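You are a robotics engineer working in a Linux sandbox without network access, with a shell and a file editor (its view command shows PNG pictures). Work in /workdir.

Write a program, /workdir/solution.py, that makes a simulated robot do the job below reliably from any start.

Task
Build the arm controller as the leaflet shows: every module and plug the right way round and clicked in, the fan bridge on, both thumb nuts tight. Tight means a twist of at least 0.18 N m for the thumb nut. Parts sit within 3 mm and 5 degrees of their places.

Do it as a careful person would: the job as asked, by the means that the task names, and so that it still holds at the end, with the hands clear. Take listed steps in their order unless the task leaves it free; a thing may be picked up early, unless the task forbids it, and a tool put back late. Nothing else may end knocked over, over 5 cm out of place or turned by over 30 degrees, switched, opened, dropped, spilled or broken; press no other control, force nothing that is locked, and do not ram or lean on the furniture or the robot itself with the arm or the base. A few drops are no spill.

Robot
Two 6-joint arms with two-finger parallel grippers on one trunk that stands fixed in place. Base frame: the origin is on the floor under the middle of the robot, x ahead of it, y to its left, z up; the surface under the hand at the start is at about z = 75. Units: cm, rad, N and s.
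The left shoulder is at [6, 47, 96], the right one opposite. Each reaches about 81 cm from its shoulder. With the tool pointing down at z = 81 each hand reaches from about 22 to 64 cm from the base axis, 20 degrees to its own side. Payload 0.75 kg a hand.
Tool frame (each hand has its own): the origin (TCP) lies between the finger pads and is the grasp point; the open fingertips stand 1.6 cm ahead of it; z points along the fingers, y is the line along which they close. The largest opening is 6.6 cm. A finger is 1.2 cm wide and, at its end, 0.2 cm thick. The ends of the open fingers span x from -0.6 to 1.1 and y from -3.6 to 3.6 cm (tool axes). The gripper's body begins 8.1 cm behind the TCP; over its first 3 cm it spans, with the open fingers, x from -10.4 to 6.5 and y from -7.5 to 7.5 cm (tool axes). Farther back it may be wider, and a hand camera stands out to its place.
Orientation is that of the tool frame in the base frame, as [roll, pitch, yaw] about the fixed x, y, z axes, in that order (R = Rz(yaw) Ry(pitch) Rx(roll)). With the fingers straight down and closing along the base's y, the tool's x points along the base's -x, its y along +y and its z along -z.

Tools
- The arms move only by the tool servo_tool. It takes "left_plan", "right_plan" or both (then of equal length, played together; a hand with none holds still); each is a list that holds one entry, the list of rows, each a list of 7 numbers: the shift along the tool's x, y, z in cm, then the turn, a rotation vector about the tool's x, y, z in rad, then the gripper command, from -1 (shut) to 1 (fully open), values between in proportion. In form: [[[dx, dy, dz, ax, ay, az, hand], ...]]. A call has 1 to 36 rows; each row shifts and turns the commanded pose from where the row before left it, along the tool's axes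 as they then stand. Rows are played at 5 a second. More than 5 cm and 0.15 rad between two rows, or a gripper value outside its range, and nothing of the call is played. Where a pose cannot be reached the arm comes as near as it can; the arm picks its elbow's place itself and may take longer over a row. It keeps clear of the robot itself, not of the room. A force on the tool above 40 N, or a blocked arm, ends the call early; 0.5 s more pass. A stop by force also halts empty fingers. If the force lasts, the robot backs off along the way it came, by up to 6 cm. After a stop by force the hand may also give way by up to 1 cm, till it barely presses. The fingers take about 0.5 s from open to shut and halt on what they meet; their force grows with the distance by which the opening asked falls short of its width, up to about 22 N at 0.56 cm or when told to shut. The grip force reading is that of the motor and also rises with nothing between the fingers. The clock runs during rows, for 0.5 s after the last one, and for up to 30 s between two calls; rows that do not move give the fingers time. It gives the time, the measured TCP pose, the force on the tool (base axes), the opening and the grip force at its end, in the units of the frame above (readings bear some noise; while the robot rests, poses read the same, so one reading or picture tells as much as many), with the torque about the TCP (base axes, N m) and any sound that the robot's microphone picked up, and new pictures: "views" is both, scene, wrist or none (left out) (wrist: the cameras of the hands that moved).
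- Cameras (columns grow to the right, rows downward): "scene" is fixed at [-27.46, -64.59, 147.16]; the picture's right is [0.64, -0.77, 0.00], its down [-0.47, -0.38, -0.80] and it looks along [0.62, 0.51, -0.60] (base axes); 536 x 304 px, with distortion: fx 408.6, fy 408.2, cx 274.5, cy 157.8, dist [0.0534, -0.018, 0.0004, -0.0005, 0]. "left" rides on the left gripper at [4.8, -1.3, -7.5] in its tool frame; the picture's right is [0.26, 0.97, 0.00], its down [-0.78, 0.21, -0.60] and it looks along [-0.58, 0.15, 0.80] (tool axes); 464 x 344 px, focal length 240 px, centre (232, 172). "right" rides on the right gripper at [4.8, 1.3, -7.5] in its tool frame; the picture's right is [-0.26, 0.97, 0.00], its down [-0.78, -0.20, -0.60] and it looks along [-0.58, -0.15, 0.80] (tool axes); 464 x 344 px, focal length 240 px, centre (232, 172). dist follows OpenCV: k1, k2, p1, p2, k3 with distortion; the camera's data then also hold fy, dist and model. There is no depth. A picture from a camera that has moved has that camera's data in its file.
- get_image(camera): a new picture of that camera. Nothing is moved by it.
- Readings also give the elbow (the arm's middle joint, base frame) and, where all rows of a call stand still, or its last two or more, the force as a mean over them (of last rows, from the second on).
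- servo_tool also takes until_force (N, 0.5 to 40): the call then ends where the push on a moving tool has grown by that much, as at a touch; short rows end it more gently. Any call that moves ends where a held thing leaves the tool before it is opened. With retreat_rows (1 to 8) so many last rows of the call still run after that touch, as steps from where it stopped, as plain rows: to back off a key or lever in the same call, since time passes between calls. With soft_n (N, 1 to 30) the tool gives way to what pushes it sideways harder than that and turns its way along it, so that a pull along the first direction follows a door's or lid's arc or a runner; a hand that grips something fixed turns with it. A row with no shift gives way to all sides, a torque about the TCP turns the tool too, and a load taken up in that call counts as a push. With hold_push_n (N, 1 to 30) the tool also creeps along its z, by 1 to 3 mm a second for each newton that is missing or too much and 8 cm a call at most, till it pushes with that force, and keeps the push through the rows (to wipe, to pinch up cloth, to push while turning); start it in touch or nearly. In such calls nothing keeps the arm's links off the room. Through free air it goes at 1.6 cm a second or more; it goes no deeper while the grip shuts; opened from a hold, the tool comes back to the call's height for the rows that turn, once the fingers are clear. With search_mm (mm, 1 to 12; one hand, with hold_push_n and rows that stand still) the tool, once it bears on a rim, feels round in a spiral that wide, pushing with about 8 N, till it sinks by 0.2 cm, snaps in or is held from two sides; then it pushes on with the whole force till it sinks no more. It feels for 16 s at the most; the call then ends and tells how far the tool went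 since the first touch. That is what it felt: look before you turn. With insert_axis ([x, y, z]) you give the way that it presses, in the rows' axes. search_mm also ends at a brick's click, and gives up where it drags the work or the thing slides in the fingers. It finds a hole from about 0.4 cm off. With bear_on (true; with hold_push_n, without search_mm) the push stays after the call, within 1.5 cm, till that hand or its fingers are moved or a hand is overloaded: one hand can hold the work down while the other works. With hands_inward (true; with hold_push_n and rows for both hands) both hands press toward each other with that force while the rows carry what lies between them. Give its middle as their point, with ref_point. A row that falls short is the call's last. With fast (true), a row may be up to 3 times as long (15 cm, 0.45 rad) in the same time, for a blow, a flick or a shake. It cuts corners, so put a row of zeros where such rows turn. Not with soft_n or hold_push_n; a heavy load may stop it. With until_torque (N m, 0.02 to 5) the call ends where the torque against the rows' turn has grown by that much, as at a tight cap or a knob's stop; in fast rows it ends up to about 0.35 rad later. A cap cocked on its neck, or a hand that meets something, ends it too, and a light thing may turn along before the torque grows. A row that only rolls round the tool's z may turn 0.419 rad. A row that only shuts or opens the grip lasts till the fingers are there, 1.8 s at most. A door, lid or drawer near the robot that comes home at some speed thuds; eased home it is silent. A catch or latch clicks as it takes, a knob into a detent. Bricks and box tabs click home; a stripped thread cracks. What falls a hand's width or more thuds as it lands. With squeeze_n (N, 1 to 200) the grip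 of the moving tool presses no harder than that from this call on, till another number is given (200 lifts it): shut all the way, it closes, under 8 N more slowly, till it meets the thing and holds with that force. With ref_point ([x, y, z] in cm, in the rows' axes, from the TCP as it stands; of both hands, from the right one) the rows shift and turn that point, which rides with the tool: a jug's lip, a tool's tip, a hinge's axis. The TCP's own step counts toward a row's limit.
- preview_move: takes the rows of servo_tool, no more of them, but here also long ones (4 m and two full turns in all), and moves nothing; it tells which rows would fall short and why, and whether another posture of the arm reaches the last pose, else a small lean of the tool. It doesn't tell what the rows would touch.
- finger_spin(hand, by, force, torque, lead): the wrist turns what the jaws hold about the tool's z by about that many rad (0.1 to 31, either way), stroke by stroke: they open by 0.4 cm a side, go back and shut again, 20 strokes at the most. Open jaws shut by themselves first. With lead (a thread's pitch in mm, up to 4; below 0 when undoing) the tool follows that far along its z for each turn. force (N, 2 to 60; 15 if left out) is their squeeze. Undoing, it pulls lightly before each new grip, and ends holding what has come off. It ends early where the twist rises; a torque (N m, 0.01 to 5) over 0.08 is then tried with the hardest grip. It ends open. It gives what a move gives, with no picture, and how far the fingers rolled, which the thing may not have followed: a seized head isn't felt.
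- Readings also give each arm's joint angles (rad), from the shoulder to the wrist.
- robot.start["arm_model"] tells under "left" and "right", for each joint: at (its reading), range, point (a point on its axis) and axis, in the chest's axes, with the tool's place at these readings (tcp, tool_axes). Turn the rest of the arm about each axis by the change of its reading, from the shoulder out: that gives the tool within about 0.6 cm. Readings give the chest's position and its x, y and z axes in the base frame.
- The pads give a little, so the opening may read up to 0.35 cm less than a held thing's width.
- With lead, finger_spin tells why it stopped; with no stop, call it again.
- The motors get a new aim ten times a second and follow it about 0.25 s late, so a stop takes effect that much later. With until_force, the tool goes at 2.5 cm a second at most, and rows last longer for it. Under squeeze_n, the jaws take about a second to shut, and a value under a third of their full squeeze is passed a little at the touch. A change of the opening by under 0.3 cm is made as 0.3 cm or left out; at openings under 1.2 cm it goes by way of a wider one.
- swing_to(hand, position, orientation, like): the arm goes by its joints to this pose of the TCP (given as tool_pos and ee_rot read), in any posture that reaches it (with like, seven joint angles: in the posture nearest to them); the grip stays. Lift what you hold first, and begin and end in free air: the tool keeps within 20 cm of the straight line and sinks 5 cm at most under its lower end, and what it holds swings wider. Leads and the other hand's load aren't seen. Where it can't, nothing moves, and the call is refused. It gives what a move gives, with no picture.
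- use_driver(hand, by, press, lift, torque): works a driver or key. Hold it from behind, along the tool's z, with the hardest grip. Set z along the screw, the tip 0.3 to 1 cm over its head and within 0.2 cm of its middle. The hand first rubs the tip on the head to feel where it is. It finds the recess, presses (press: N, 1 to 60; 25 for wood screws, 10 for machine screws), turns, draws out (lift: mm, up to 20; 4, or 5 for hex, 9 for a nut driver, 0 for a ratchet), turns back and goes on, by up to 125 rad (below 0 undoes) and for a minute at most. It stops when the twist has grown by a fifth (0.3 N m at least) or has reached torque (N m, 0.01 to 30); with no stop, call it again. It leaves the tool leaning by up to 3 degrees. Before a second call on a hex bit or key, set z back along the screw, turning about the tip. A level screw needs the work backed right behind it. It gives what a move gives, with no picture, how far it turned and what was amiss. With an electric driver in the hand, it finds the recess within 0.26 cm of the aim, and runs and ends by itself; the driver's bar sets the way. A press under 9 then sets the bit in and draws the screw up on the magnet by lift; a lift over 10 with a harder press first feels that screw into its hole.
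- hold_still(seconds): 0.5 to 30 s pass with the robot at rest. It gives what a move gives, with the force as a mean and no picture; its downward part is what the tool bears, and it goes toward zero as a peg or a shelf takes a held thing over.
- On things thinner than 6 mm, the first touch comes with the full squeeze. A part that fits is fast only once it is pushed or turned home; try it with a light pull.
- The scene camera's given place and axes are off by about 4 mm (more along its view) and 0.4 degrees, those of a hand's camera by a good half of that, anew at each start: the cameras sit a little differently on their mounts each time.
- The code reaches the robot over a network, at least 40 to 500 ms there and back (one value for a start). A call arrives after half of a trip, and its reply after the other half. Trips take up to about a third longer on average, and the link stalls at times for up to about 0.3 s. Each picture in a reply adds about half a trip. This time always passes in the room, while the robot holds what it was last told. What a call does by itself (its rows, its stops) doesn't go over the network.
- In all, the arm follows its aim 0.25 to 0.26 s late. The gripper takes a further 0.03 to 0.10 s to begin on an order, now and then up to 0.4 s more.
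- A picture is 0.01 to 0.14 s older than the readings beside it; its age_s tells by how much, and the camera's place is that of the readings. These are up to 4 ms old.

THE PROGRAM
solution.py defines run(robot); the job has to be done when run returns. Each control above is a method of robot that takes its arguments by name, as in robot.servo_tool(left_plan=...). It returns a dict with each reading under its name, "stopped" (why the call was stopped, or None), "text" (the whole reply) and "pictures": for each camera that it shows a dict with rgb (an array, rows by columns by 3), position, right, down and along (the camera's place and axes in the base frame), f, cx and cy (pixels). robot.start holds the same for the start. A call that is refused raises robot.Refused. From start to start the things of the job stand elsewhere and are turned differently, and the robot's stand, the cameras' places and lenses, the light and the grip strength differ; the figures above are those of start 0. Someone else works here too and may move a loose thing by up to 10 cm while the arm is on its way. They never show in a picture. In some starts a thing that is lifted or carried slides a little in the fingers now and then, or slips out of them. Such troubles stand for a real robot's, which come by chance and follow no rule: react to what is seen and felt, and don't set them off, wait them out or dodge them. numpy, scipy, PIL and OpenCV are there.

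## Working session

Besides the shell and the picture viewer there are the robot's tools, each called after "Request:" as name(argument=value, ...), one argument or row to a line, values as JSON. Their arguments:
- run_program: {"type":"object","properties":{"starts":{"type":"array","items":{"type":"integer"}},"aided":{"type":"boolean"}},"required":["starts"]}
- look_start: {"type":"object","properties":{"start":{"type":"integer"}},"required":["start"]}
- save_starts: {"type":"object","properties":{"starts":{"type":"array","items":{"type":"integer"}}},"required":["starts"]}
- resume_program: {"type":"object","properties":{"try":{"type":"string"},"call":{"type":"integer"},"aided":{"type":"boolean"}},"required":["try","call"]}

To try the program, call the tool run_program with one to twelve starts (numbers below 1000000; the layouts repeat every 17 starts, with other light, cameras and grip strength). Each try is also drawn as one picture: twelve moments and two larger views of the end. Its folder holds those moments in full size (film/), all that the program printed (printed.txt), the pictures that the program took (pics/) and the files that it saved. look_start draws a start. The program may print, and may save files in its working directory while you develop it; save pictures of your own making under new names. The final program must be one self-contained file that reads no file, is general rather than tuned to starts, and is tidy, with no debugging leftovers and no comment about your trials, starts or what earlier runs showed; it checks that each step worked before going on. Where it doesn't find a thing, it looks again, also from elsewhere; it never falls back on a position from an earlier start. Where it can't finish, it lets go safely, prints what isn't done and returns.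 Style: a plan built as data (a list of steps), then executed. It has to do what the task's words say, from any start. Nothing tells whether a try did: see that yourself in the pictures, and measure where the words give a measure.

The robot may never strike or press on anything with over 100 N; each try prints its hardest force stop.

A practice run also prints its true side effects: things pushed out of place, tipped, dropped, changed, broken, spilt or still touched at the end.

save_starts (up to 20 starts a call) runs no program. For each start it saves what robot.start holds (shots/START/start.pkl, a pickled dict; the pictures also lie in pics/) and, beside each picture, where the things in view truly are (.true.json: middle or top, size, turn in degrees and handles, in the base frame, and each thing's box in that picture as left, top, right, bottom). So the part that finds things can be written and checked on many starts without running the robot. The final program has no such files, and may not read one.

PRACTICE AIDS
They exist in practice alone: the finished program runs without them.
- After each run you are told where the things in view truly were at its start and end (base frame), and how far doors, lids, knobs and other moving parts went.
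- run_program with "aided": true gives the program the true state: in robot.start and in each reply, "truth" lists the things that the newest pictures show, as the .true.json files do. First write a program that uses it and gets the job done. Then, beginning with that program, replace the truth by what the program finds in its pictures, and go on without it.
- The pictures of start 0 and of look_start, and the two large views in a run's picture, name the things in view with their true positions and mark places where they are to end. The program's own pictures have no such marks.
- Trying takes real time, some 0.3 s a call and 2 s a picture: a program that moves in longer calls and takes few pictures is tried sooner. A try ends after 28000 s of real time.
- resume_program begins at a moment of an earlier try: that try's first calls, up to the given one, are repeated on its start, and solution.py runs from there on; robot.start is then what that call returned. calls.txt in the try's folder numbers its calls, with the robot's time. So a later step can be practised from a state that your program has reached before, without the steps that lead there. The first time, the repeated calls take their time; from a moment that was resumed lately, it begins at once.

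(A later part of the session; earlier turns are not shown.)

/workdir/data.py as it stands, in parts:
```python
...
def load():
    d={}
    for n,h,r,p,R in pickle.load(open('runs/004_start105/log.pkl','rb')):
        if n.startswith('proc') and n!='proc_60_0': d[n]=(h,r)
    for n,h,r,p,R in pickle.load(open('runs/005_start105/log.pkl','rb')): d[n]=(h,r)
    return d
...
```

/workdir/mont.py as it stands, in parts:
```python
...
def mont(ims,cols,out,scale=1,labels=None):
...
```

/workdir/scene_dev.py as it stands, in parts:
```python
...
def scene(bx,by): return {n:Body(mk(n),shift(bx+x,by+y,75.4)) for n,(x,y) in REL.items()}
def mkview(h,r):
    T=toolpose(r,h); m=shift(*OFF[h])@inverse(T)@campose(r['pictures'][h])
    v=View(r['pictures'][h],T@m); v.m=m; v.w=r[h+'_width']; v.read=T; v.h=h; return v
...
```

```bash
cd /workdir && cat src/a_geom.py src/b_shape.py src/d_vision.py
```

```text
import numpy as np
import cv2
from scipy import sparse
from scipy.spatial.transform import Rotation


# ---------------------------------------------------------------- poses (4 x 4, cm)

def frame(position=(0, 0, 0), axes=None):
    pose = np.eye(4)
    pose[:3, 3] = position
    if axes is not None:
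        pose[:3, :3] = axes
    return pose


def turn(x=0.0, y=0.0, z=0.0):
    """Pose of a pure turn, given as a rotation vector."""
    return frame(axes=Rotation.from_rotvec([x, y, z]).as_matrix())


def shift(x=0.0, y=0.0, z=0.0):
    return frame((x, y, z))


def inverse(pose):
    return frame(-pose[:3, :3].T @ pose[:3, 3], pose[:3, :3].T)


def apply(pose, points):
    return np.asarray(points, float) @ pose[:3, :3].T + pose[:3, 3]


def to_vector(pose):
    return np.r_[pose[:3, 3], Rotation.from_matrix(pose[:3, :3]).as_rotvec()]


def from_vector(vector):
    return frame(vector[:3], Rotation.from_rotvec(vector[3:]).as_matrix())


def heading(pose):
    return float(np.arctan2(pose[1, 0] - pose[0, 1], pose[0, 0] + pose[1, 1]))


def wrap(angle):
    return (angle + np.pi) % (2 * np.pi) - np.pi


def norm(vector):
    return float(np.linalg.norm(vector))


# ---------------------------------------------------------------- solids

def prism(colour, ring, z0, z1):
    ring = np.asarray(ring, float)
    return colour, np.c_[ring, np.full(len(ring), z0)], np.c_[ring, np.full(len(ring), z1)]


def box(colour, x, y, size_x, size_y, z0, z1, bevel=0.0):
    a, b = size_x / 2, size_y / 2
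    half = [(a, b - bevel), (a - bevel, b), (bevel - a, b), (-a, b - bevel)] if bevel else [(a, b), (-a, b)]
    return prism(colour, np.r_[half, -np.array(half)] + (x, y), z0, z1)


def cylinder(colour, x, y, radius, z0, z1, sides=16, phase=0.0):
    angles = phase + np.arange(sides) * 2 * np.pi / sides
    return prism(colour, np.c_[x + radius * np.cos(angles), y + radius * np.sin(angles)], z0, z1)


def walls(colour, x, y, size_x, size_y, thickness, z0, z1):
    """Four walls round an opening of the given size."""
    t = thickness
    return ([box(colour, x + s * (size_x + t) / 2, y, t, size_y + 2 * t, z0, z1) for s in (-1, 1)]
            + [box(colour, x, y + s * (size_y + t) / 2, size_x, t, z0, z1) for s in (-1, 1)])


class Shape:
    """Convex solids. Faces with one colour and one facing share a shade; colour None is not compared."""

    def __init__(self, solids):
        points, self.faces, normals, self.shade_of, shades = [], [], [], [], {}
        for colour, low, high in solids:
            n, first = len(low), len(points)
            points += [*low, *high]
            rings = [n + np.arange(n), np.arange(n)[::-1]]
            if norm(high - low) > 0.05:
                rings += [np.array([i, (i + 1) % n, n + (i + 1) % n, n + i]) for i in range(n)]
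            for ring in rings:
                corners = np.array([points[first + i] for i in ring])
                normal = np.cross(corners, np.roll(corners, -1, 0)).sum(0)
                normal /= norm(normal)
                level = abs(normal[2]) > 0.7
                facing = 'level' if level else round(np.arctan2(normal[1], normal[0]) * 4 / np.pi + 0.01) % 8
                self.faces.append(first + ring)
                normals.append(normal)
                self.shade_of.append(shades.setdefault((colour, facing), len(shades)) if colour else -1)
        self.points, self.normals = np.array(points), np.array(normals)
        self.anchors = np.array([ring[0] for ring in self.faces])
        self.shades = np.array([np.array(colour) * (1.0 if facing == 'level' else 0.7)
                                for colour, facing in shades]).reshape(-1, 3)


# ---------------------------------------------------------------- vision: draw the models, compare, correct

def blur(image, sigma):
    return cv2.GaussianBlur(image, (0, 0), sigma, borderType=cv2.BORDER_REPLICATE)


def grow(mask, radius):
    return cv2.dilate(mask.astype(np.uint8), np.ones((2 * radius + 1,) * 2, np.uint8)) > 0


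def sample(image, pixels):
    pixels = np.ascontiguousarray(pixels[:, None], np.float32)
    return cv2.remap(image, pixels, None, cv2.INTER_CUBIC, borderMode=cv2.BORDER_REPLICATE)[:, 0]


class Body:
    def __init__(self, shape, pose):
        self.shape, self.pose = shape, pose


class View:
    """A picture of a hand camera with the pose that the camera is believed to have had."""

    def __init__(self, picture, pose):
        self.image = picture['rgb'].astype(np.float32)
        self.focal, self.centre = picture['f'], np.array([picture['cx'], picture['cy']]) - 0.5
        self.size = np.array(self.image.shape[1::-1])
        self.pose = pose

    def project(self, points):
        local = apply(inverse(self.pose), points)
        return self.focal * local[..., :2] / np.maximum(local[..., 2:], 0.5) + self.centre

    def rays(self, pixels):
        flat = (np.asarray(pixels, float) - self.centre) / self.focal
        return np.concatenate([flat, np.ones_like(flat[..., :1])], -1) @ self.pose[:3, :3].T

    def on_plane(self, pixels, height):
        rays = self.rays(pixels)
        return self.pose[:3, 3] + rays * (height - self.pose[2, 3]) / np.minimum(rays[..., 2:], -1e-3)

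    def window(self, bodies, margin):
        """The part of the picture round these bodies, as (low corner, high corner); None if out of sight."""
        pixels = np.vstack([self.project(apply(body.pose, body.shape.points)) for body in bodies])
        low = np.maximum(pixels.min(0) - margin, 0).astype(int)
        high = np.minimum(pixels.max(0) + margin, self.size).astype(int)
        return (low, high) if (high - low).min() > margin + 4 else None

    def crop(self, window):
        (u0, v0), (u1, v1) = window
        return self.image[v0:v1, u0:u1]


class Drawing:
    """The bodies as a view would show them in a window, finer than its pixels."""

    def __init__(self, view, bodies, window, fine=2):
        low, high = window
        self.window, self.fine = window, fine
        self.width, self.height = high - low
        xs, ys = (((np.arange(n * fine) + 0.5) / fine - 0.5 + low[i] - view.centre[i]).astype(np.float32)
                  / np.float32(view.focal) for i, n in enumerate(high - low))
        near = np.zeros((len(ys), len(xs)), np.float32)
        label = np.zeros(near.shape, np.int16)
        shades, self.owners = [np.zeros((1, 3))], [None]
        for body in bodies:
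            self._draw(body.shape, inverse(view.pose) @ body.pose, len(self.owners), xs, ys, near, label)
            shades.append(body.shape.shades)
            self.owners += [body] * len(body.shape.shades)
        self.shades = np.vstack(shades).astype(np.float32)
        count = self.width * self.height
        cells = label.reshape(self.height, fine, self.width, fine).transpose(0, 2, 1, 3).reshape(count, -1)
        self.cover = sparse.csr_matrix((np.full(cells.size, fine ** -2, np.float32), cells.ravel(),
                                        np.arange(count + 1) * fine ** 2), shape=(count, len(self.shades)))
        self.known = (cells.min(1) > 0).reshape(self.height, self.width)
        self.label, self.near = label[fine // 2::fine, fine // 2::fine], near[fine // 2::fine, fine // 2::fine]

    @staticmethod
    def _draw(shape, pose, first, xs, ys, near, label):
        points, normals = apply(pose, shape.points), shape.normals @ pose[:3, :3].T
        offsets = (normals * points[shape.anchors]).sum(1)
        flat = points[:, :2] / np.maximum(points[:, 2:], 1e-3)
        columns, rows = np.searchsorted(xs, flat[:, 0]), np.searchsorted(ys, flat[:, 1])
        for face in np.flatnonzero(offsets < -1e-3):
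            ring = shape.faces[face]
            c0, c1, r0, r1 = columns[ring].min(), columns[ring].max(), rows[ring].min(), rows[ring].max()
            if c0 == c1 or r0 == r1:
                continue
            x, y = xs[c0:c1], ys[r0:r1, None]
            p, q = points[ring].T, points[np.roll(ring, 1)].T
            a, b, c = p[1] * q[2] - p[2] * q[1], p[2] * q[0] - p[0] * q[2], p[0] * q[1] - p[1] * q[0]
            limits = (-(b * y + c) / np.where(a == 0, 1e-12, a)).astype(np.float32)
            inside = ((x >= limits[:, a >= 0].max(1, keepdims=True, initial=-9))
                      & (x <= limits[:, a < 0].min(1, keepdims=True, initial=9)))
            slope = (normals[face] / offsets[face]).astype(np.float32)
            nearness = slope[0] * x + (slope[1] * y + slope[2])
            inside &= nearness > near[r0:r1, c0:c1]
            np.copyto(near[r0:r1, c0:c1], nearness, where=inside)
            label[r0:r1, c0:c1][inside] = first + shape.shade_of[face] if shape.shade_of[face] >= 0 else 0

    def mask(self, bodies):
        return np.array([any(owner is body for body in bodies) for owner in self.owners])[self.label]

    def paint(self, shades):
        return (self.cover @ shades).reshape(self.height, self.width, 3)

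    def best_shades(self, image, softness, stiffness):
        """The shades that best explain the image, held near the usual ones by stiffness."""
        usable = (~grow(~self.known, 2)).astype(np.float32)[..., None]
        areas = (self.cover.T @ usable.ravel())[:, None]
        gain = ((image * usable).sum((0, 1)) + 1) / ((self.paint(self.shades) * usable).sum((0, 1)) + 1)
        usual = self.shades * np.clip(gain, 0.5, 1.8).astype(np.float32)
        shades = usual.copy()
        for _ in range(8):
            rest = blur((image - blur(self.paint(shades), softness)) * usable, softness)
            shades += 1.4 * (self.cover.T @ rest.reshape(-1, 3) + stiffness * (usual - shades)) / (areas + stiffness)
        return shades


def edge_band(image, sigma):
    return blur(image, sigma) - blur(image, 2 * sigma + 1.5)


def align(view, bodies, movers, origin, spread, scales=(2.0, 1.2, 0.7, 0.7)):
    """Move the movers as one rigid thing so that their drawing lies on the picture.

    The motion is counted along and about the axes of origin; spread is how far each of the six is
    expected to go (0 holds it). Returns the motion, its covariance and how well the edges agree (0 to 1).
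    """
    spread, total = np.asarray(spread, float), np.zeros(6)
    starts = [body.pose for body in movers]
    motion, covariance, agreement = np.eye(4), np.diag(spread ** 2), 0.0
    for scale in scales:
        window = view.window(movers, int(6 + 4 * scale))
        if window is None:
            break
        drawing = Drawing(view, bodies, window, 2 if scale > 1 or np.prod(window[1] - window[0]) > 30000 else 3)
        image = view.crop(window)
        model = blur(drawing.paint(drawing.best_shades(image, SOFTNESS, 6.0 * scale ** 3)), SOFTNESS)
        hidden = grow(~drawing.known, 2)
        model[hidden] = image[hidden]
        seen, wanted = edge_band(image, scale), edge_band(model, scale)
        slopes = np.stack([cv2.Scharr(wanted, -1, 1, 0), cv2.Scharr(wanted, -1, 0, 1)], -1) / 32
        strength = blur((slopes ** 2).sum((2, 3)), scale + 0.5)
        reach = int(1.5 + scale)
        kernel = np.ones((2 * reach + 1,) * 2, np.uint8)
        own = drawing.mask(movers)
        own_near = cv2.dilate(drawing.near * own, kernel)
        chosen = ((own_near > cv2.dilate(drawing.near * ~own, kernel)) & ~grow(hidden, int(scale))
                  & (strength > (1.5 / scale) ** 2))
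        chosen[:2], chosen[-2:], chosen[:, :2], chosen[:, -2:] = False, False, False, False
        rows, columns = np.nonzero(chosen)
        if len(rows) < 40:
            agreement = 0.0
            break
        stride = len(rows) // 12000 + 1
        rows, columns = rows[::stride], columns[::stride]
        pixels = np.c_[columns, rows] + window[0]
        points = view.pose[:3, 3] + view.rays(pixels) / own_near[rows, columns, None]
        points = apply(inverse(motion @ origin), points)

        def where(vector):
            return view.project(apply(origin @ from_vector(vector), points)) - window[0]

        here = where(total)
        flow = np.stack([(where(total + 1e-4 * step) - here) * 1e4 for step in np.eye(6)], -1) * spread
        noise = np.sqrt((1.5 / scale) ** 2 + (0.35 * scale) ** 2 * strength[rows, columns])[:, None]
        jacobian = (slopes[rows, columns] @ flow / noise[..., None]).reshape(-1, 6)
        wanted = wanted[rows, columns] / noise
        for _ in range(8):
            found = sample(seen, where(total)) / noise
            errors = found - wanted
            weights = np.repeat(1 / (1 + (errors ** 2).sum(1) / 3), 3) * stride / (12 * scale)
            covariance = np.linalg.inv(jacobian.T @ (jacobian * weights[:, None]) + np.eye(6))
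            total -= spread * (covariance @ (jacobian.T @ (weights * errors.ravel()) + total / (spread + 1e-12)))
        covariance = covariance * np.outer(spread, spread)
        found = np.clip(found, -4, 4)
        agreement = float((found * wanted).sum() / (norm(found) * norm(wanted) + 1e-9))
        motion = origin @ from_vector(total) @ inverse(origin)
        for body, start in zip(movers, starts):
            body.pose = motion @ start
    return motion, covariance, agreement


def slide(view, bodies, movers, reach, scale=1.2):
    """The shift in pixels, up to reach, at which the movers' drawing best matches the picture, and the match."""
    window = view.window(movers, 6)
    if window is None:
        return np.zeros(2), 0.0
    drawing = Drawing(view, bodies, window, 1)
    mask = (grow(drawing.mask(movers), 3) & ~grow(~drawing.known, 2)).astype(np.float32)
    if mask.sum() < 60:
        return np.zeros(2), 0.0
    known = drawing.known.astype(np.float32)[..., None]
    model = drawing.paint(drawing.shades)
    model = np.where(known > 0, model, blur(model * known, 3) / (blur(known, 3)[..., None] + 1e-3))

    def band(image):
        root = np.sqrt(image + 8)
        return blur(root, scale) - blur(root, 4 * scale)

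    (u0, v0), (u1, v1) = window
    area = np.pad(band(view.image), ((reach, reach), (reach, reach), (0, 0)))[v0:v1 + 2 * reach, u0:u1 + 2 * reach]
    model = band(model) * mask[..., None]
    energy = cv2.matchTemplate((area ** 2).sum(2), mask, cv2.TM_CCORR)
    match = cv2.matchTemplate(area, model, cv2.TM_CCORR) / np.sqrt((energy + 0.02 * mask.sum()) * (model ** 2).sum() + 1e-6)
    _, best, _, place = cv2.minMaxLoc(match)
    return np.array(place, float) - reach, best
```

```bash
cd /workdir && cat models_dev.py scene_dev.py data.py P.json fing.py mont.py
```

```text
import numpy as np
for f in ('a_geom','b_shape','d_vision'): exec(open(f'/workdir/src/{f}.py').read())
SOFTNESS=0.7
BLACK,DARK,GREY,STEEL=(22,22,25),(48,48,52),(85,85,95),(175,175,178)
GREEN,TRAYC,BRASS=(42,100,68),(90,145,178),(150,125,35)
P=dict(
board=dict(zb=0.9,zp=1.3,zs=1.8,px=11.2,py=17.6,t=0.2,sx=5.15,sy=8.3,sr=0.28,studx=0.8,study=7.8,hexr=0.5,zh=4.5,studr=0.25,
  proc_x=2.65,proc_y=3.7,proc_a=2.0,proc_b=4.9,reg_x=2.65,reg_y=-2.2,reg_a=1.8,reg_b=3.1,relay_x=3.6,relay_y=-6.7,relay_a=1.2,relay_b=1.7,
  drv_x=-2.5,drv_y0=5.55,drv_y1=1.8,drv_y2=-2.0,drv_a=1.85,drv_b=1.5,p1_x=-4.3,p1_y=-6.3,p2_x=-0.75,p2_y=-5.65,p_a=1.05,p_b=2.0),
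proc=dict(fa=1.9,fb=4.6,zf=0.8,zp=0.96,sy=0,sa=1.9,sb=2.2,zt=1.9,ux=0,uy=-2.1,ua=0.9,ub=0.7,zu=1.25,cx=0.35,cy=1.85,ca=0.7,cb=0.7,zc=1.06,kx=-0.6,ky=1.9,ka=0.35,kb=0.5,zk=1.1,a=2.4,b=5.2),
reg=dict(fa=1.7,fb=2.9,zf=0.8,zp=0.96,iy=0.65,ia=1.3,ib=1.3,zi=1.75,cx=0.5,cy=-1.0,cr=0.37,zc=1.9,a=2.2,b=3.4),
relay=dict(fa=1.1,fb=1.6,zf=0.8,a=1.6,b=2.0,zt=2.4),
drv=dict(fa=1.7,fb=1.4,zf=0.8,zp=0.96,hx=0.3,ha=1.3,hb=1.4,zh=1.2,zt=2.2,ft=0.12,cx=-0.72,cy=0.4,ca=0.35,cb=0.4,zc=1.04,px=-0.72,py=-0.4,pr=0.22,zq=1.1,a=2.2,b=1.8),
plug=dict(fa=1.0,fb=1.9,zf=0.8,a=1.4,b=2.2,zt=2.2,sx=0.25,sp=0.5,sr=0.18,hz0=1.05,hz1=1.55,hw=0.32),
nut=dict(r=1.3,z0=0.4,zt=1.4,hr=0.28,cr=0.7),
bridge=dict(a=4.4,b=18.0,zp=0.3,hy=7.8,hr=0.3,fa=4.0,fb=4.0,zt=1.6,bev=0.25,hub=0.7,rr=1.85),
tray=dict(a=21.0,b=50.0,t=0.4,zr=0.6))
def m_board(zb,zp,zs,px,py,t,sx,sy,sr,studx,study,hexr,zh,studr,**k):
    S=[box(GREY,0,0,12,18.4,0.2,zb,0.15),box(GREEN,0,0,px,py,zp-0.16,zp)]
    S+=[cylinder(STEEL,i*sx,j*sy,sr,zp,zp+0.005,12) for i in(-1,1) for j in (-1,1)]
    for n in ('proc','reg','relay'): S+=walls(DARK,k[n+'_x'],k[n+'_y'],k[n+'_a'],k[n+'_b'],t,zp,zs)
    for i in range(3): S+=walls(DARK,k['drv_x'],k['drv_y%d'%i],k['drv_a'],k['drv_b'],t,zp,zs)
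    for n in ('p1','p2'): S+=walls(DARK,k[n+'_x'],k[n+'_y'],k['p_a'],k['p_b'],t,zp,zs)
    for j in (-1,1):
        S+=[cylinder((45,70+j,20),studx,j*study,hexr,zp,zh,6,np.pi/6),cylinder((150,125+j,35),studx,j*study,hexr,zh,zh+.005,6,np.pi/6),cylinder((150,150+j,150),studx,j*study,studr,zh,6.0,12)]
    S+=[box(None,4.8,3.75,0.6,7.3,zp,zp+.003)]+[box(None,-4.45,y,0.6,2.3,zp,zp+.003) for y in (5.6,1.8,-1.95)]
    return S
def m_proc(fa,fb,zf,zp,sy,sa,sb,zt,ux,uy,ua,ub,zu,cx,cy,ca,cb,zc,kx,ky,ka,kb,zk,a,b):
    return [box(BLACK,0,0,fa,fb,0,zf),box((90,45,125),0,0,a,b,zf,zp),box(STEEL,0,sy,sa,sb,zp,zt),box((176,176,178),ux,uy,ua,ub,zp,zu),box(DARK,cx,cy,ca,cb,zp,zc),box((180,175,170),kx,ky,ka,kb,zp,zk)]
def m_reg(fa,fb,zf,zp,iy,ia,ib,zi,cx,cy,cr,zc,a,b):
    return [box(BLACK,0,0,fa,fb,0,zf),box((35,55,130),0,0,a,b,zf,zp),box((65,65,70),0,iy,ia,ib,zp,zi,0.12)]+[cylinder(STEEL,s*cx,cy,cr,zp,zc) for s in(-1,1)]
def m_relay(fa,fb,zf,a,b,zt): return [box(BLACK,0,0,fa,fb,0,zf),box((225,135,40),0,0,a,b,zf,zt)]
def m_drv(fa,fb,zf,zp,hx,ha,hb,zh,zt,ft,cx,cy,ca,cb,zc,px,py,pr,zq,a,b,col=(185,150,35)):
    c2=tuple(0.95*np.array(col)); c3=tuple(0.5*np.array(col))
    return [box(BLACK,0,0,fa,fb,0,zf),box(col,0,0,a,b,zf,zp),box(c3,hx,0,ha,hb,zp,zh),box(DARK,cx,cy,ca,cb,zp,zc),cylinder(STEEL,px,py,pr,zp,zq,12)]+[box(c2,hx,i*(hb-ft)/4,ha,ft,zh,zt) for i in range(-2,3)]
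def m_plug(fa,fb,zf,a,b,zt,sx,sp,sr,hz0,hz1,hw):
    return [box((35,120,65),0,0,fa,fb,0,zf),box((60,165,95),0,0,a,b,zf,zt)]+[cylinder(STEEL,sx,(i-1.5)*sp,sr,zt,zt+.005,12) for i in range(4)]+[box(BLACK,-a/2,(i-1.5)*sp,0.02,hw,hz0,hz1) for i in range(4)]
def m_nut(r,z0,zt,hr,cr): return [cylinder((110,100,30),0,0,cr,0,z0),cylinder((175,150,45),0,0,r,z0,zt,32),cylinder(BLACK,0,0,hr,zt,zt+.005)]
def m_bridge(a,b,zp,hy,hr,fa,fb,zt,bev,hub,rr):
    return [box((30,135,215),0,0,a,b,0,zp),box(DARK,0,0,fa,fb,zp,zt,bev),cylinder((30,30,36),0,0,rr,zt,zt+.002,24),cylinder((70,70,76),0,0,hub,zt,zt+.004)]+[cylinder((35,75,110),0,s*hy,hr,zp,zp+.005) for s in(-1,1)]
def m_tray(a,b,t,zr): return [box(TRAYC,0,0,a-2*t,b-2*t,-0.01,0),box((165,162,165),0,0,a+5,b+5,-0.41,-0.4)]+walls((80,135,170),0,0,a-2*t,b-2*t,t,-0.4,zr)
def shape(n,**kw): return Shape(globals()['m_'+n](**{**P[n],**kw}))
def campose(pic): 
    R=np.stack([pic['right'],pic['down'],pic['along']],1); u,_,v=np.linalg.svd(R); return frame(pic['position'],u@v)
def toolpose(r,h): return frame(r[h+'_tool_pos'],Rotation.from_euler('xyz',r[h+'_ee_rot']).as_matrix())
def m_finger(side):
    def ring(z,x0,x1,y0,y1): return np.array([(x1,y1,z),(x0,y1,z),(x0,y0,z),(x1,y0,z)])
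    outline=np.array([(1.9,-3.8),(2.45,-4.2),(2.75,-4.8),(2.7,-5.4),(2.2,-6.0),(2.1,-8.1),(-1.5,-8.1),(-1.5,-3.8)])
    S=[(ring(-6.0,-2.8,2.32,0.7,3.55),ring(1.5,-0.13,0.82,0,0.3)),
       (np.insert(outline,1,3.6,1),np.insert(outline,1,0.6,1))]
    return [(None,(a*[1,side,1])[::side],(b*[1,side,1])[::side]) for a,b in S]
FINGER={s:Shape(m_finger(s)) for s in (-1,1)}
OFF={'left':np.array([-0.189,-0.069,-0.298]),'right':np.array([-0.131,-0.067,0.454])}
def fingers(tool,w): return [Body(FINGER[s],tool@shift(y=s*w/2)) for s in (-1,1)]
def overlay(v,bodies,window=None,z=3,gamma=0.7):
    if window is None: window=(np.array([0,0]),v.size)
    class V: pass
    im=cv2.resize((255*(v.crop(window)/255.)**gamma).astype(np.uint8),None,fx=z,fy=z,interpolation=cv2.INTER_CUBIC)
    w=View.__new__(View); w.__dict__.update(v.__dict__); w.focal=v.focal*z; w.centre=(v.centre+.5)*z-.5
    D=Drawing(w,bodies,(window[0]*z,window[1]*z),1); L=np.where(D.near>0,D.label,-1)
    e=np.zeros(L.shape,bool); e[1:]|=L[1:]!=L[:-1]; e[:,1:]|=L[:,1:]!=L[:,:-1]
    im[e]=(im[e]*0.45+np.array([255,0,255])*0.55).astype(np.uint8)
    return im
from data import *; from models_dev import *; from mont import mont
import json,os,time
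np.set_printoptions(precision=2,suppress=True,linewidth=200)
if os.path.exists('P.json'):
    for k,v in json.load(open('P.json')).items(): P[k].update({a:b for a,b in v.items() if a in P[k]})
COL=dict(red=(160,35,35),yellow=(185,150,35),white=(175,175,180))
REL=dict(board=(0,0),tray=(2.8,0),bridge=(10.5,0),proc=(8.8,18),reg=(9.8,-14),relay=(9.8,-21),red=(2.3,13.5),yellow=(2.3,20.5),white=(-4.2,13.5),plug=(-4.7,-13.5),plug2=(-4.7,-20.5),nut=(2.5,-13.5),nut2=(2.5,-20.5))
def kind(n): return 'drv' if n in COL else n.rstrip('2')
def mk(n,**kw): return shape('drv',col=COL[n],**kw) if n in COL else shape(kind(n),**kw)
def scene(bx,by): return {n:Body(mk(n),shift(bx+x,by+y,75.4)) for n,(x,y) in REL.items()}
def mkview(h,r):
    T=toolpose(r,h); m=shift(*OFF[h])@inverse(T)@campose(r['pictures'][h])
    v=View(r['pictures'][h],T@m); v.m=m; v.w=r[h+'_width']; v.read=T; v.h=h; return v
def withf(v,S): return list(S.values())+fingers(v.pose@inverse(v.m),v.w)
def localise(v,S,names,coarse=True,scales=(3,2,1.2,0.7,0.7)):
    mv=[S[n] for n in names]; keep=[b.pose for b in mv]
    if coarse:
        s,sc=slide(v,withf(v,S),mv,30,2.0)
        v.pose=v.pose@turn(s[1]/240,-s[0]/240,0)
    rest=[b for n,b in S.items() if n not in names and n!='tray' and 0]
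    B=mv+([S['tray']] if 'tray' not in names else [])+fingers(v.pose@inverse(v.m),v.w)
    o=v.pose@shift(z=14)
    M,C,a=align(v,B,mv,o,[1,1,1,.06,.06,.06],scales)
    for b,k in zip(mv,keep): b.pose=k
    v.pose=inverse(M)@v.pose
    return a
import pickle,numpy as np
def load():
    d={}
    for n,h,r,p,R in pickle.load(open('runs/004_start105/log.pkl','rb')):
        if n.startswith('proc') and n!='proc_60_0': d[n]=(h,r)
    for n,h,r,p,R in pickle.load(open('runs/005_start105/log.pkl','rb')): d[n]=(h,r)
    return d
def proj(pic,P):
    v=np.asarray(P,float)-pic['position']; z=v@pic['along']
    return np.stack([pic['cx']+pic['f']*(v@pic['right'])/z,pic['cy']+pic['f']*(v@pic['down'])/z],-1)
{"board": {"zb": 1.0776182310027047, "zp": 1.5381189133416913, "zs": 1.982874260170006, "px": 11.055668865463467, "py": 17.610000269314483, "t": 0.12877263633910385, "sx": 5.124852503258331, "sy": 8.189589358145373, "sr": 0.24939972201914481, "studx": 0.8159925721530494, "study": 7.833415629224474, "hexr": 0.5502342117848287, "zh": 4.553456678400132, "studr": 0.27020182331281867, "proc_x": 2.6331279861442303, "proc_y": 3.6389724235543204, "proc_a": 2.1408607802846285, "proc_b": 5.018768246774314, "reg_x": 2.6429532762178267, "reg_y": -2.224899174824131, "reg_a": 1.967426967618793, "reg_b": 3.1555642204438, "relay_x": 3.643288520105806, "relay_y": -6.676013752175922, "relay_a": 1.304043803764282, "relay_b": 1.731212228369207, "drv_x": -2.5140723320526193, "drv_y0": 5.460492387204299, "drv_y1": 1.718364837398755, "drv_y2": -2.0150071254822364, "drv_a": 1.9530756413797565, "drv_b": 1.5654174224615218, "p1_x": -4.310773050381476, "p1_y": -6.256160043780879, "p2_x": -0.7983992264420653, "p2_y": -5.654185302457238, "p_a": 1.1378666482800046, "p_b": 2.055960432928604}, "proc": {"fa": 1.658576500025126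, "fb": 4.742736746300747, "zf": 0.8860782035836654, "zp": 0.9353866529550137, "sy": -0.1887662889477225, "sa": 1.9818852351500156, "sb": 2.3777465402761115, "zt": 1.8792344352741515, "ux": -0.0018885396704136559, "uy": -2.0831608082331803, "ua": 0.863175293778262, "ub": 0.7318112017542222, "zu": 1.2798539439673973, "cx": 0.30074929495804503, "cy": 1.8025124531197054, "ca": 0.7700643663910909, "cb": 0.767440712547069, "zc": 1.1226374084783752, "kx": -0.7035796457591484, "ky": 1.9034904475453147, "ka": 0.3497940881946154, "kb": 0.48927014711534, "zk": 1.1967179383327848, "a": 2.432294085602066, "b": 5.188992480958069}, "reg": {"fa": 1.594759791914847, "fb": 2.913546862012027, "zf": 0.8119447658851149, "zp": 0.9059782995930543, "iy": 0.6994412398432153, "ia": 1.2852844037727595, "ib": 1.3201914107681516, "zi": 1.8164260473080378, "cx": 0.49318423809673984, "cy": -0.8932557772869028, "cr": 0.39726325141783014, "zc": 1.900432936976653, "a": 2.2378803890863512, "b": 3.3956018764923868}, "relay": {"fa": 1.0533311202961932, "fb": 1.4502420225843127, "zf": 0.7440278460306314, "a": 1.5672978186576376, "b": 1.9644945974119508, "zt": 2.3436117782231403}, "drv": {"fa": 1.5746457048204399, "fb": 1.4235497904622194, "zf": 0.8445064891004658, "zp": 0.9396237477643119, "hx": 0.3040887736363136, "ha": 1.3844139582609791, "hb": 1.3813959985127653, "zh": 1.2279160406403213, "zt": 2.1862708690811354, "ft": 0.12853193952744685, "cx": -0.7371905347806281, "cy": 0.4037435786871224, "ca": 0.2869341959553087, "cb": 0.3760789760796692, "zc": 1.115957229577666, "px": -0.7536519657257792, "py": -0.39813350746182274, "pr": 0.21248287126761836, "zq": 1.1421211735778851, "a": 2.2034456093721895, "b": 1.8139320341589378}, "plug": {"fa": 0.9406066543042217, "fb": 1.7924995059487454, "zf": 0.7590783219261272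, "a": 1.3623006462205547, "b": 2.1592118022653173, "zt": 2.1928104577982643, "sx": 0.20981363340323694, "sp": 0.49943548782288666, "sr": 0.1846314878489794, "hz0": 1.0752675882349225, "hz1": 1.4988773590302795, "hw": 0.29983246398079544}, "nut": {"r": 1.301489441713098, "z0": 0.39120487914815544, "zt": 1.3438225387954936, "hr": 0.33492434742637595, "cr": 0.7}, "bridge": {"a": 4.401872517649499, "b": 18.003369992412154, "zp": 0.34291304942632483, "hy": 7.842919587289586, "hr": 0.37247695884167065, "fa": 3.9804164772713935, "fb": 3.9334369520061236, "zt": 1.5440753955314364, "bev": 0.20244134116890364, "hub": 0.7117904683099194, "rr": 1.86676020143952}, "tray": {"a": 20.871486020667824, "b": 49.86845149950462, "t": 0.3223011044203065, "zr": 0.5736763071940655}}from data import *; from models_dev import *; from mont import mont
from scipy.optimize import least_squares
from scipy import ndimage
np.set_printoptions(precision=3,suppress=True,linewidth=200)
d=load()
def mount(h,r): return inverse(toolpose(r,h))@campose(r['pictures'][h])
# silhouette segments: tip edge, inner far edge, outer edge
def segs(x):
    A=np.array([x[0],0,x[1]]);B=np.array([x[2],0,x[3]]);C=np.array([x[4],x[5],-3.0]);E=np.array([x[6],x[7],-1.5]); A2=A+[0,x[8],0]
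    return [(A,B,0.25,0.8,5),(B,C,0.08,0.9,24),(A2,E,0.08,0.9,24)],(A+B+C+E)/4
def measure(v,gray,P,inner,reach):
    uv=v.project(P); t=uv[-1]-uv[0]; t/=norm(t); n=np.array([-t[1],t[0]])
    if n@(v.project(inner)-uv[0])>0: n=-n
    s=np.arange(-reach,reach+.1,.25); pts=uv[:,None]+s[None,:,None]*n
    prof=sample(gray,pts.reshape(-1,2)).reshape(len(P),-1); g=np.gradient(prof,axis=1)*4
    ins=sample(gray,(pts-2*n).reshape(-1,2)).reshape(len(P),-1)
    sc=g*(ins<60); k=np.clip(sc.argmax(1),2,len(s)-3); i=np.arange(len(P))
    a,b,c=g[i,k-2],g[i,k],g[i,k+2]; off=s[k]+np.clip(0.25*(a-c)/(a-2*b+c-1e-6),-.5,.5)
    return uv+off[:,None]*n,n,sc[i,k]>12
def points(x,w):
    S,c=segs(x); out=[]
    for side in (-1,1):
        for a,b,t0,t1,n in S:
            f=lambda P:(P+[0,w/2,0])*[1,side,1]
            out.append((f(a+np.linspace(t0,t1,n)[:,None]*(b-a)),f(c)))
    return out
items=[(h,r,('L' if h=='left' else 'R')) for n,(h,r) in d.items() if n.startswith('grip') and r[h+'_width']>1]
for s in list(range(17))+[20,37,54,71,88,122,139]:
    r=pickle.load(open(f'shots/{s}/start.pkl','rb'))
    items+=[(h,r,h+str(s)) for h in('left','right')]
cams=sorted(set(c for _,_,c in items)); x=np.r_[0.97,1.85,0.12,1.8,-0.7,0.35,1.6,1.5,0.15,np.zeros(3*len(cams))]
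views=[View(r['pictures'][h],mount(h,r)) for h,r,c in items]; grays=[blur(v.image.mean(2),0.7) for v in views]; m0=[v.pose.copy() for v in views]
W=[{6.6:6.6,5.0:4.97,3.3:3.3,1.7:1.65,1.6:1.65}[round(r[h+'_width'],1)] for h,r,c in items]
def setcam(x):
    for v,m,(h,r,c) in zip(views,m0,items): k=9+3*cams.index(c); v.pose=shift(*x[k:k+3])@m
for reach in (22,16,10,6,3,2):
    setcam(x); obs=[[measure(v,g,P,c,reach) for P,c in points(x,w)] for v,g,w in zip(views,grays,W)]
    def f(x,parts=False):
        setcam(x); R=[[((v.project(P)-uv)@n)[ok] for (P,c),(uv,n,ok) in zip(points(x,w),o)] for v,o,w in zip(views,obs,W)]
        if parts: return R
        return np.r_[np.concatenate([np.concatenate(a) for a in R]),x[9:]/0.5]
    s=least_squares(f,x,loss='soft_l1',f_scale=0.5,max_nfev=6); x=s.x
    print(reach,x[:9],np.median(np.abs(s.fun)))
off=x[9:].reshape(-1,3); print(off.mean(0),off.std(0),off[:2],np.abs(off).max(0))
print('left',off[2:26].mean(0),'right',off[26:].mean(0))
for R in f(x,True)[:10]: print([('%.2f/%.2f'%(np.median(a),a.std()) if len(a) else '') for a in R])
np.save('fing.npy',x)
for h in ('left','right'): print(h,np.mean([m for m,i in zip(m0,items) if i[0]==h],0))
import cv2,numpy as np,pickle
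def mont(ims,cols,out,scale=1,labels=None):
    ims=[cv2.resize(np.ascontiguousarray(i),None,fx=scale,fy=scale,interpolation=cv2.INTER_CUBIC) for i in ims]
    if labels:
        for i,l in zip(ims,labels): cv2.putText(i,str(l),(4,16),0,0.55,(255,0,255),2)
    H=max(i.shape[0] for i in ims);W=max(i.shape[1] for i in ims)
    ims=[np.pad(i,((0,H-i.shape[0]),(0,W-i.shape[1]),(0,0))) for i in ims]
    while len(ims)%cols: ims.append(ims[0]*0)
    cv2.imwrite(out,np.vstack([np.hstack(ims[i:i+cols]) for i in range(0,len(ims),cols)])[...,::-1])
```

View /workdir/start0/pics/000_scene.png

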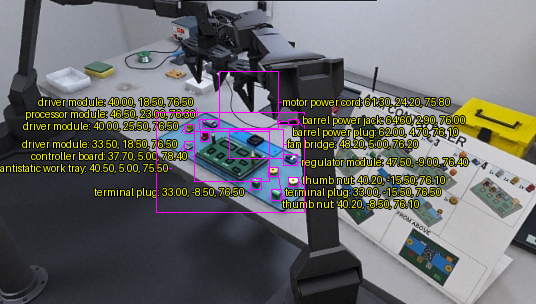

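```bash
cd /workdir && cat bundle.py; cat shots/0/pics/*left.true.json | head -120; python -c "
from data import *
d=load(); print(list(d))"
```

```text
from scene_dev import *
import sys
d=load(); poses=pickle.load(open('poses.pkl','rb'))
names=[n for n in d if not n.startswith('grip') and n not in('plug_0_35','plug_170_20')]
FIX={'proc':['a','b','zt'],'reg':['a','b'],'relay':['a','b','zt'],'drv':['a','b','zt'],'plug':['a','b','zt'],'nut':['zt'],'bridge':['a','b'],'tray':[],'board':[]}
FIX={k:[] for k in FIX}
params=[(k,a) for k in P for a in P[k] if a not in FIX[k]]
SOFT=0.55
def one(n):
    h,r=d[n]; v=mkview(h,r); v.pose=poses[n]; S=scene(32.7,5); full=(np.array([0,0]),v.size)
    D=Drawing(v,withf(v,S),full,3); sh=D.best_shades(v.image,SOFT,2.0); model=blur(D.paint(sh),SOFT)
    hid=grow(~D.known,2); model[hid]=v.image[hid]
    want=edge_band(model,0.7); res=edge_band(v.image,0.7)-want
    sl=np.stack([cv2.Scharr(want,-1,1,0),cv2.Scharr(want,-1,0,1)],-1)/32; st=blur((sl**2).sum((2,3)),1.2)
    ch=(st>2.0)&~grow(hid,1); ch[:3]=ch[-3:]=False; ch[:,:3]=ch[:,-3:]=False
    noise=np.sqrt(2.0**2+0.25**2*st)[ch][:,None]; e=res[ch]/noise; w=np.repeat(1/(1+(e**2).sum(1)/3),3)
    J=np.zeros((e.size,len(params)+6),np.float32)
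    def img(S,win):
        return Drawing(v,withf(v,S),win,3).paint(sh)
    for i,(k,a) in enumerate(params):
        for m in S:
            if kind(m)!=k: continue
            win=v.window([S[m]],6)
            if win is None or norm(S[m].pose[:3,3]-v.pose[:3,3])>(26 if k in('board','tray','bridge') else 20): continue
            ims=[]
            for s in (1,-1):
                S2=dict(S); S2[m]=Body(mk(m,**{a:P[k][a]+s*0.02}),S[m].pose)
                if len(S2[m].shape.shades)!=len(S[m].shape.shades): break
                ims.append(img(S2,win))
            else:
                F=np.zeros_like(model); F[win[0][1]:win[1][1],win[0][0]:win[1][0]]=(ims[0]-ims[1])/0.04
                F[hid]=0
                J[:,i]+=(edge_band(blur(F,SOFT),0.7)[ch]/noise).ravel()
    p0=v.pose.copy(); piv=shift(z=13)
    for j in range(6):
        ims=[]; dl=0.02 if j<3 else 0.003
        if j==2: dl=0.04
        for s in (1,-1):
            x=np.zeros(6); x[j]=s*dl; v.pose=p0@piv@from_vector(x)@inverse(piv); ims.append(img(S,full))
        F=(ims[0]-ims[1])/(2*dl); F[hid]=0
        J[:,len(params)+j]=(edge_band(blur(F,SOFT),0.7)[ch]/noise).ravel()
    J=J.astype(float)
    return J.T@(J*w[:,None])/10,J.T@(w*e.ravel())/10,np.log1p((e**2).sum(1)/3).mean()
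if __name__=='__main__':
    import multiprocessing as mp
    cv2.setNumThreads(1)
    for it in range(int(sys.argv[1])):
        with mp.Pool(2) as pool: out=pool.map(one,names,1)
        N=len(params); H=np.eye(N)/0.15**2; g=np.zeros(N); keep=[]
        for A,b,c in out:
            Ci=np.linalg.inv(A[N:,N:]+np.diag(1/np.array([.3,.3,.3,.02,.02,.02])**2)); H+=A[:N,:N]-A[:N,N:]@Ci@A[N:,:N]; g+=b[:N]-A[:N,N:]@Ci@b[N:]; keep.append(Ci)
        x=np.clip(1.7*np.linalg.solve(H,g),-.1,.1); sd=np.sqrt(np.diag(np.linalg.inv(H)))
        for (k,a),dx in zip(params,x): P[k][a]+=float(dx)
        for n,(A,b,c),Ci in zip(names,out,keep):
            y=Ci@(b[N:]-A[N:,:N]@x); poses[n]=poses[n]@shift(z=13)@from_vector(y)@shift(z=-13)
        print(it,np.mean([c for _,_,c in out]),np.abs(x).max(),np.abs(x).mean(),flush=True)
        json.dump(P,open('P.json','w')); pickle.dump(poses,open('poses.pkl','wb'))
    for k in P: print(k,' '.join('%s=%.3f%s'%(a,P[k][a],'?' if sd[i]>0.01 or abs(x[i])>0.01 else '') for i,(kk,a) in enumerate(params) if kk==k))
{"time_s": 0.0, "things": [{"name": "fan bridge", "centre": [48.2, 5.0, 76.2], "size": [18.0, 4.4, 1.6], "yaw": -90.0, "tilt": 0, "foot_top_z": [75.4, 77.0], "box": [58, 66, 218, 135]}, {"name": "processor module", "centre": [46.5, 23.0, 76.3], "size": [5.2, 2.4, 1.9], "yaw": -90.0, "tilt": 0, "foot_top_z": [75.4, 77.3], "box": [263, 113, 307, 139]}, {"name": "regulator module", "centre": [47.5, -9.0, 76.4], "size": [3.4, 2.2, 1.9], "yaw": -90.0, "tilt": 0, "foot_top_z": [75.4, 77.3], "box": [0, 58, 29, 84]}, {"name": "relay", "centre": [47.5, -16.0, 76.6], "size": [2.0, 1.6, 2.4], "yaw": -90.0, "tilt": 0, "foot_top_z": [75.4, 77.8]}, {"name": "driver module", "centre": [40.0, 18.5, 76.5], "size": [1.8, 2.2, 2.2], "yaw": -90.0, "tilt": 0,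 "foot_top_z": [75.4, 77.6], "box": [259, 52, 281, 79]}, {"name": "driver module", "centre": [40.0, 25.5, 76.5], "size": [1.8, 2.2, 2.2], "yaw": -90.0, "tilt": 0, "foot_top_z": [75.4, 77.6], "box": [315, 69, 339, 95]}, {"name": "driver module", "centre": [33.5, 18.5, 76.5], "size": [1.8, 2.2, 2.2], "yaw": -90.0, "tilt": 0, "foot_top_z": [75.4, 77.6], "box": [280, 0, 302, 10]}, {"name": "terminal plug", "centre": [33.0, -8.5, 76.5], "size": [2.2, 1.4, 2.2], "yaw": -90.0, "tilt": 0, "foot_top_z": [75.4, 77.6]}, {"name": "terminal plug", "centre": [33.0, -15.5, 76.5], "size": [2.2, 1.4, 2.2], "yaw": -90.0, "tilt": 0, "foot_top_z": [75.4, 77.6]}, {"name": "thumb nut", "centre": [40.2, -8.5, 76.1], "size": [2.6, 2.6, 1.4], "yaw": -90.0, "tilt": 0, "foot_top_z": [75.4, 76.8], "box": [0, 0, 9, 7]}, {"name": "thumb nut", "centre": [40.2, -15.5, 76.1], "size": [2.6, 2.6, 1.4], "yaw": -90.0, "tilt": 0, "foot_top_z": [75.4, 76.8]}, {"name": "controller board", "centre": [37.7, 5.0, 78.4], "size": [18.4, 12.0, 6.0], "yaw": -90.0, "tilt": 0, "foot_top_z": [75.4, 81.4], "box": [40, 0, 245, 88]}, {"name": "antistatic work tray", "centre": [40.5, 5.0, 75.5], "size": [50.0, 21.0, 1.0], "yaw": -90.0, "tilt": 0, "foot_top_z": [75.0, 76.0], "box": [0, 0, 411, 159]}, {"name": "barrel power plug", "centre": [62.0, 4.7, 76.1], "size": [1.0, 1.0, 4.2], "yaw": -124.0, "tilt": 88, "foot_top_z": [75.5, 76.7], "box": [130, 180, 146, 194]}, {"name": "motor power cord", "centre": [61.3, 24.2, 75.8], "corners": [[69.7, 41.8, 80.3], [69.7, 41.8, 80.3], [56.1, 9.3, 75.2], [60.1, 6.0, 76.2]], "top_z": 80.3, "box": [144, 158, 319, 259]}, {"name": "barrel power jack", "centre": [64.6, 2.9, 76.0], "size": [1.4, 1.2, 3.7], "yaw": -124.0, "tilt": 88, "foot_top_z": [75.3, 76.7], "box": [114, 190, 134, 208]}]}['proc_0_0',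 'proc_0_-25', 'proc_0_35', 'proc_-70_0', 'proc_-70_35', 'proc_-130_10', 'yellow_0_0', 'yellow_0_-25', 'yellow_0_35', 'yellow_-70_0', 'yellow_-70_35', 'yellow_-130_10', 'yellow_-170_20', 'white_-70_35', 'white_0_0', 'red_0_0', 'red_-70_35', 'bridge_-60_0', 'bridge_-60_25', 'bridge_0_0', 'bridge_0_25', 'board_0_0', 'board_0_-25', 'board_0_-20', 'board_0_25', 'board_-60_0', 'board_-70_30', 'board_-120_0', 'board_45_0', 'plug_0_0', 'plug_0_-25', 'plug_0_35', 'plug_70_0', 'plug_70_35', 'plug_130_10', 'plug_170_20', 'plug_-60_0', 'nut_0_0', 'nut_0_35', 'nut_40_40', 'reg_0_0', 'reg_0_-25', 'reg_0_35', 'reg_60_0', 'reg_45_35', 'reg_-50_0', 'relay_0_0', 'relay_0_35', 'relay_-30_20', 'boardR_0_0', 'boardR_60_0', 'boardR_70_30', 'gripR1.0', 'gripL1.0', 'gripR0.5', 'gripL0.5', 'gripR0.0', 'gripL0.0', 'gripR-0.5', 'gripL-0.5', 'gripR-1.0', 'gripL-1.0']
```

```bash
cd /workdir && export OMP_NUM_THREADS=1 OPENBLAS_NUM_THREADS=1 && (nohup python bundle.py 8 > bundle.log 2>&1 &) ; cat > t1.py <<'E'
from scene_dev import *
d=load(); poses=pickle.load(open('poses.pkl','rb'))
ims=[]
for n in ['board_0_0','board_0_25','boardR_0_0','board_-70_30']:
    h,r=d[n]; v=mkview(h,r); v.pose=poses[n]; S=scene(32.7,5)
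    ims.append(cv2.resize((255*(v.image/255.)**0.7).astype(np.uint8),None,fx=2,fy=2,interpolation=cv2.INTER_CUBIC))
mont(ims,2,'v/a.png')
E
python t1.py
```

```text
(no output)
```

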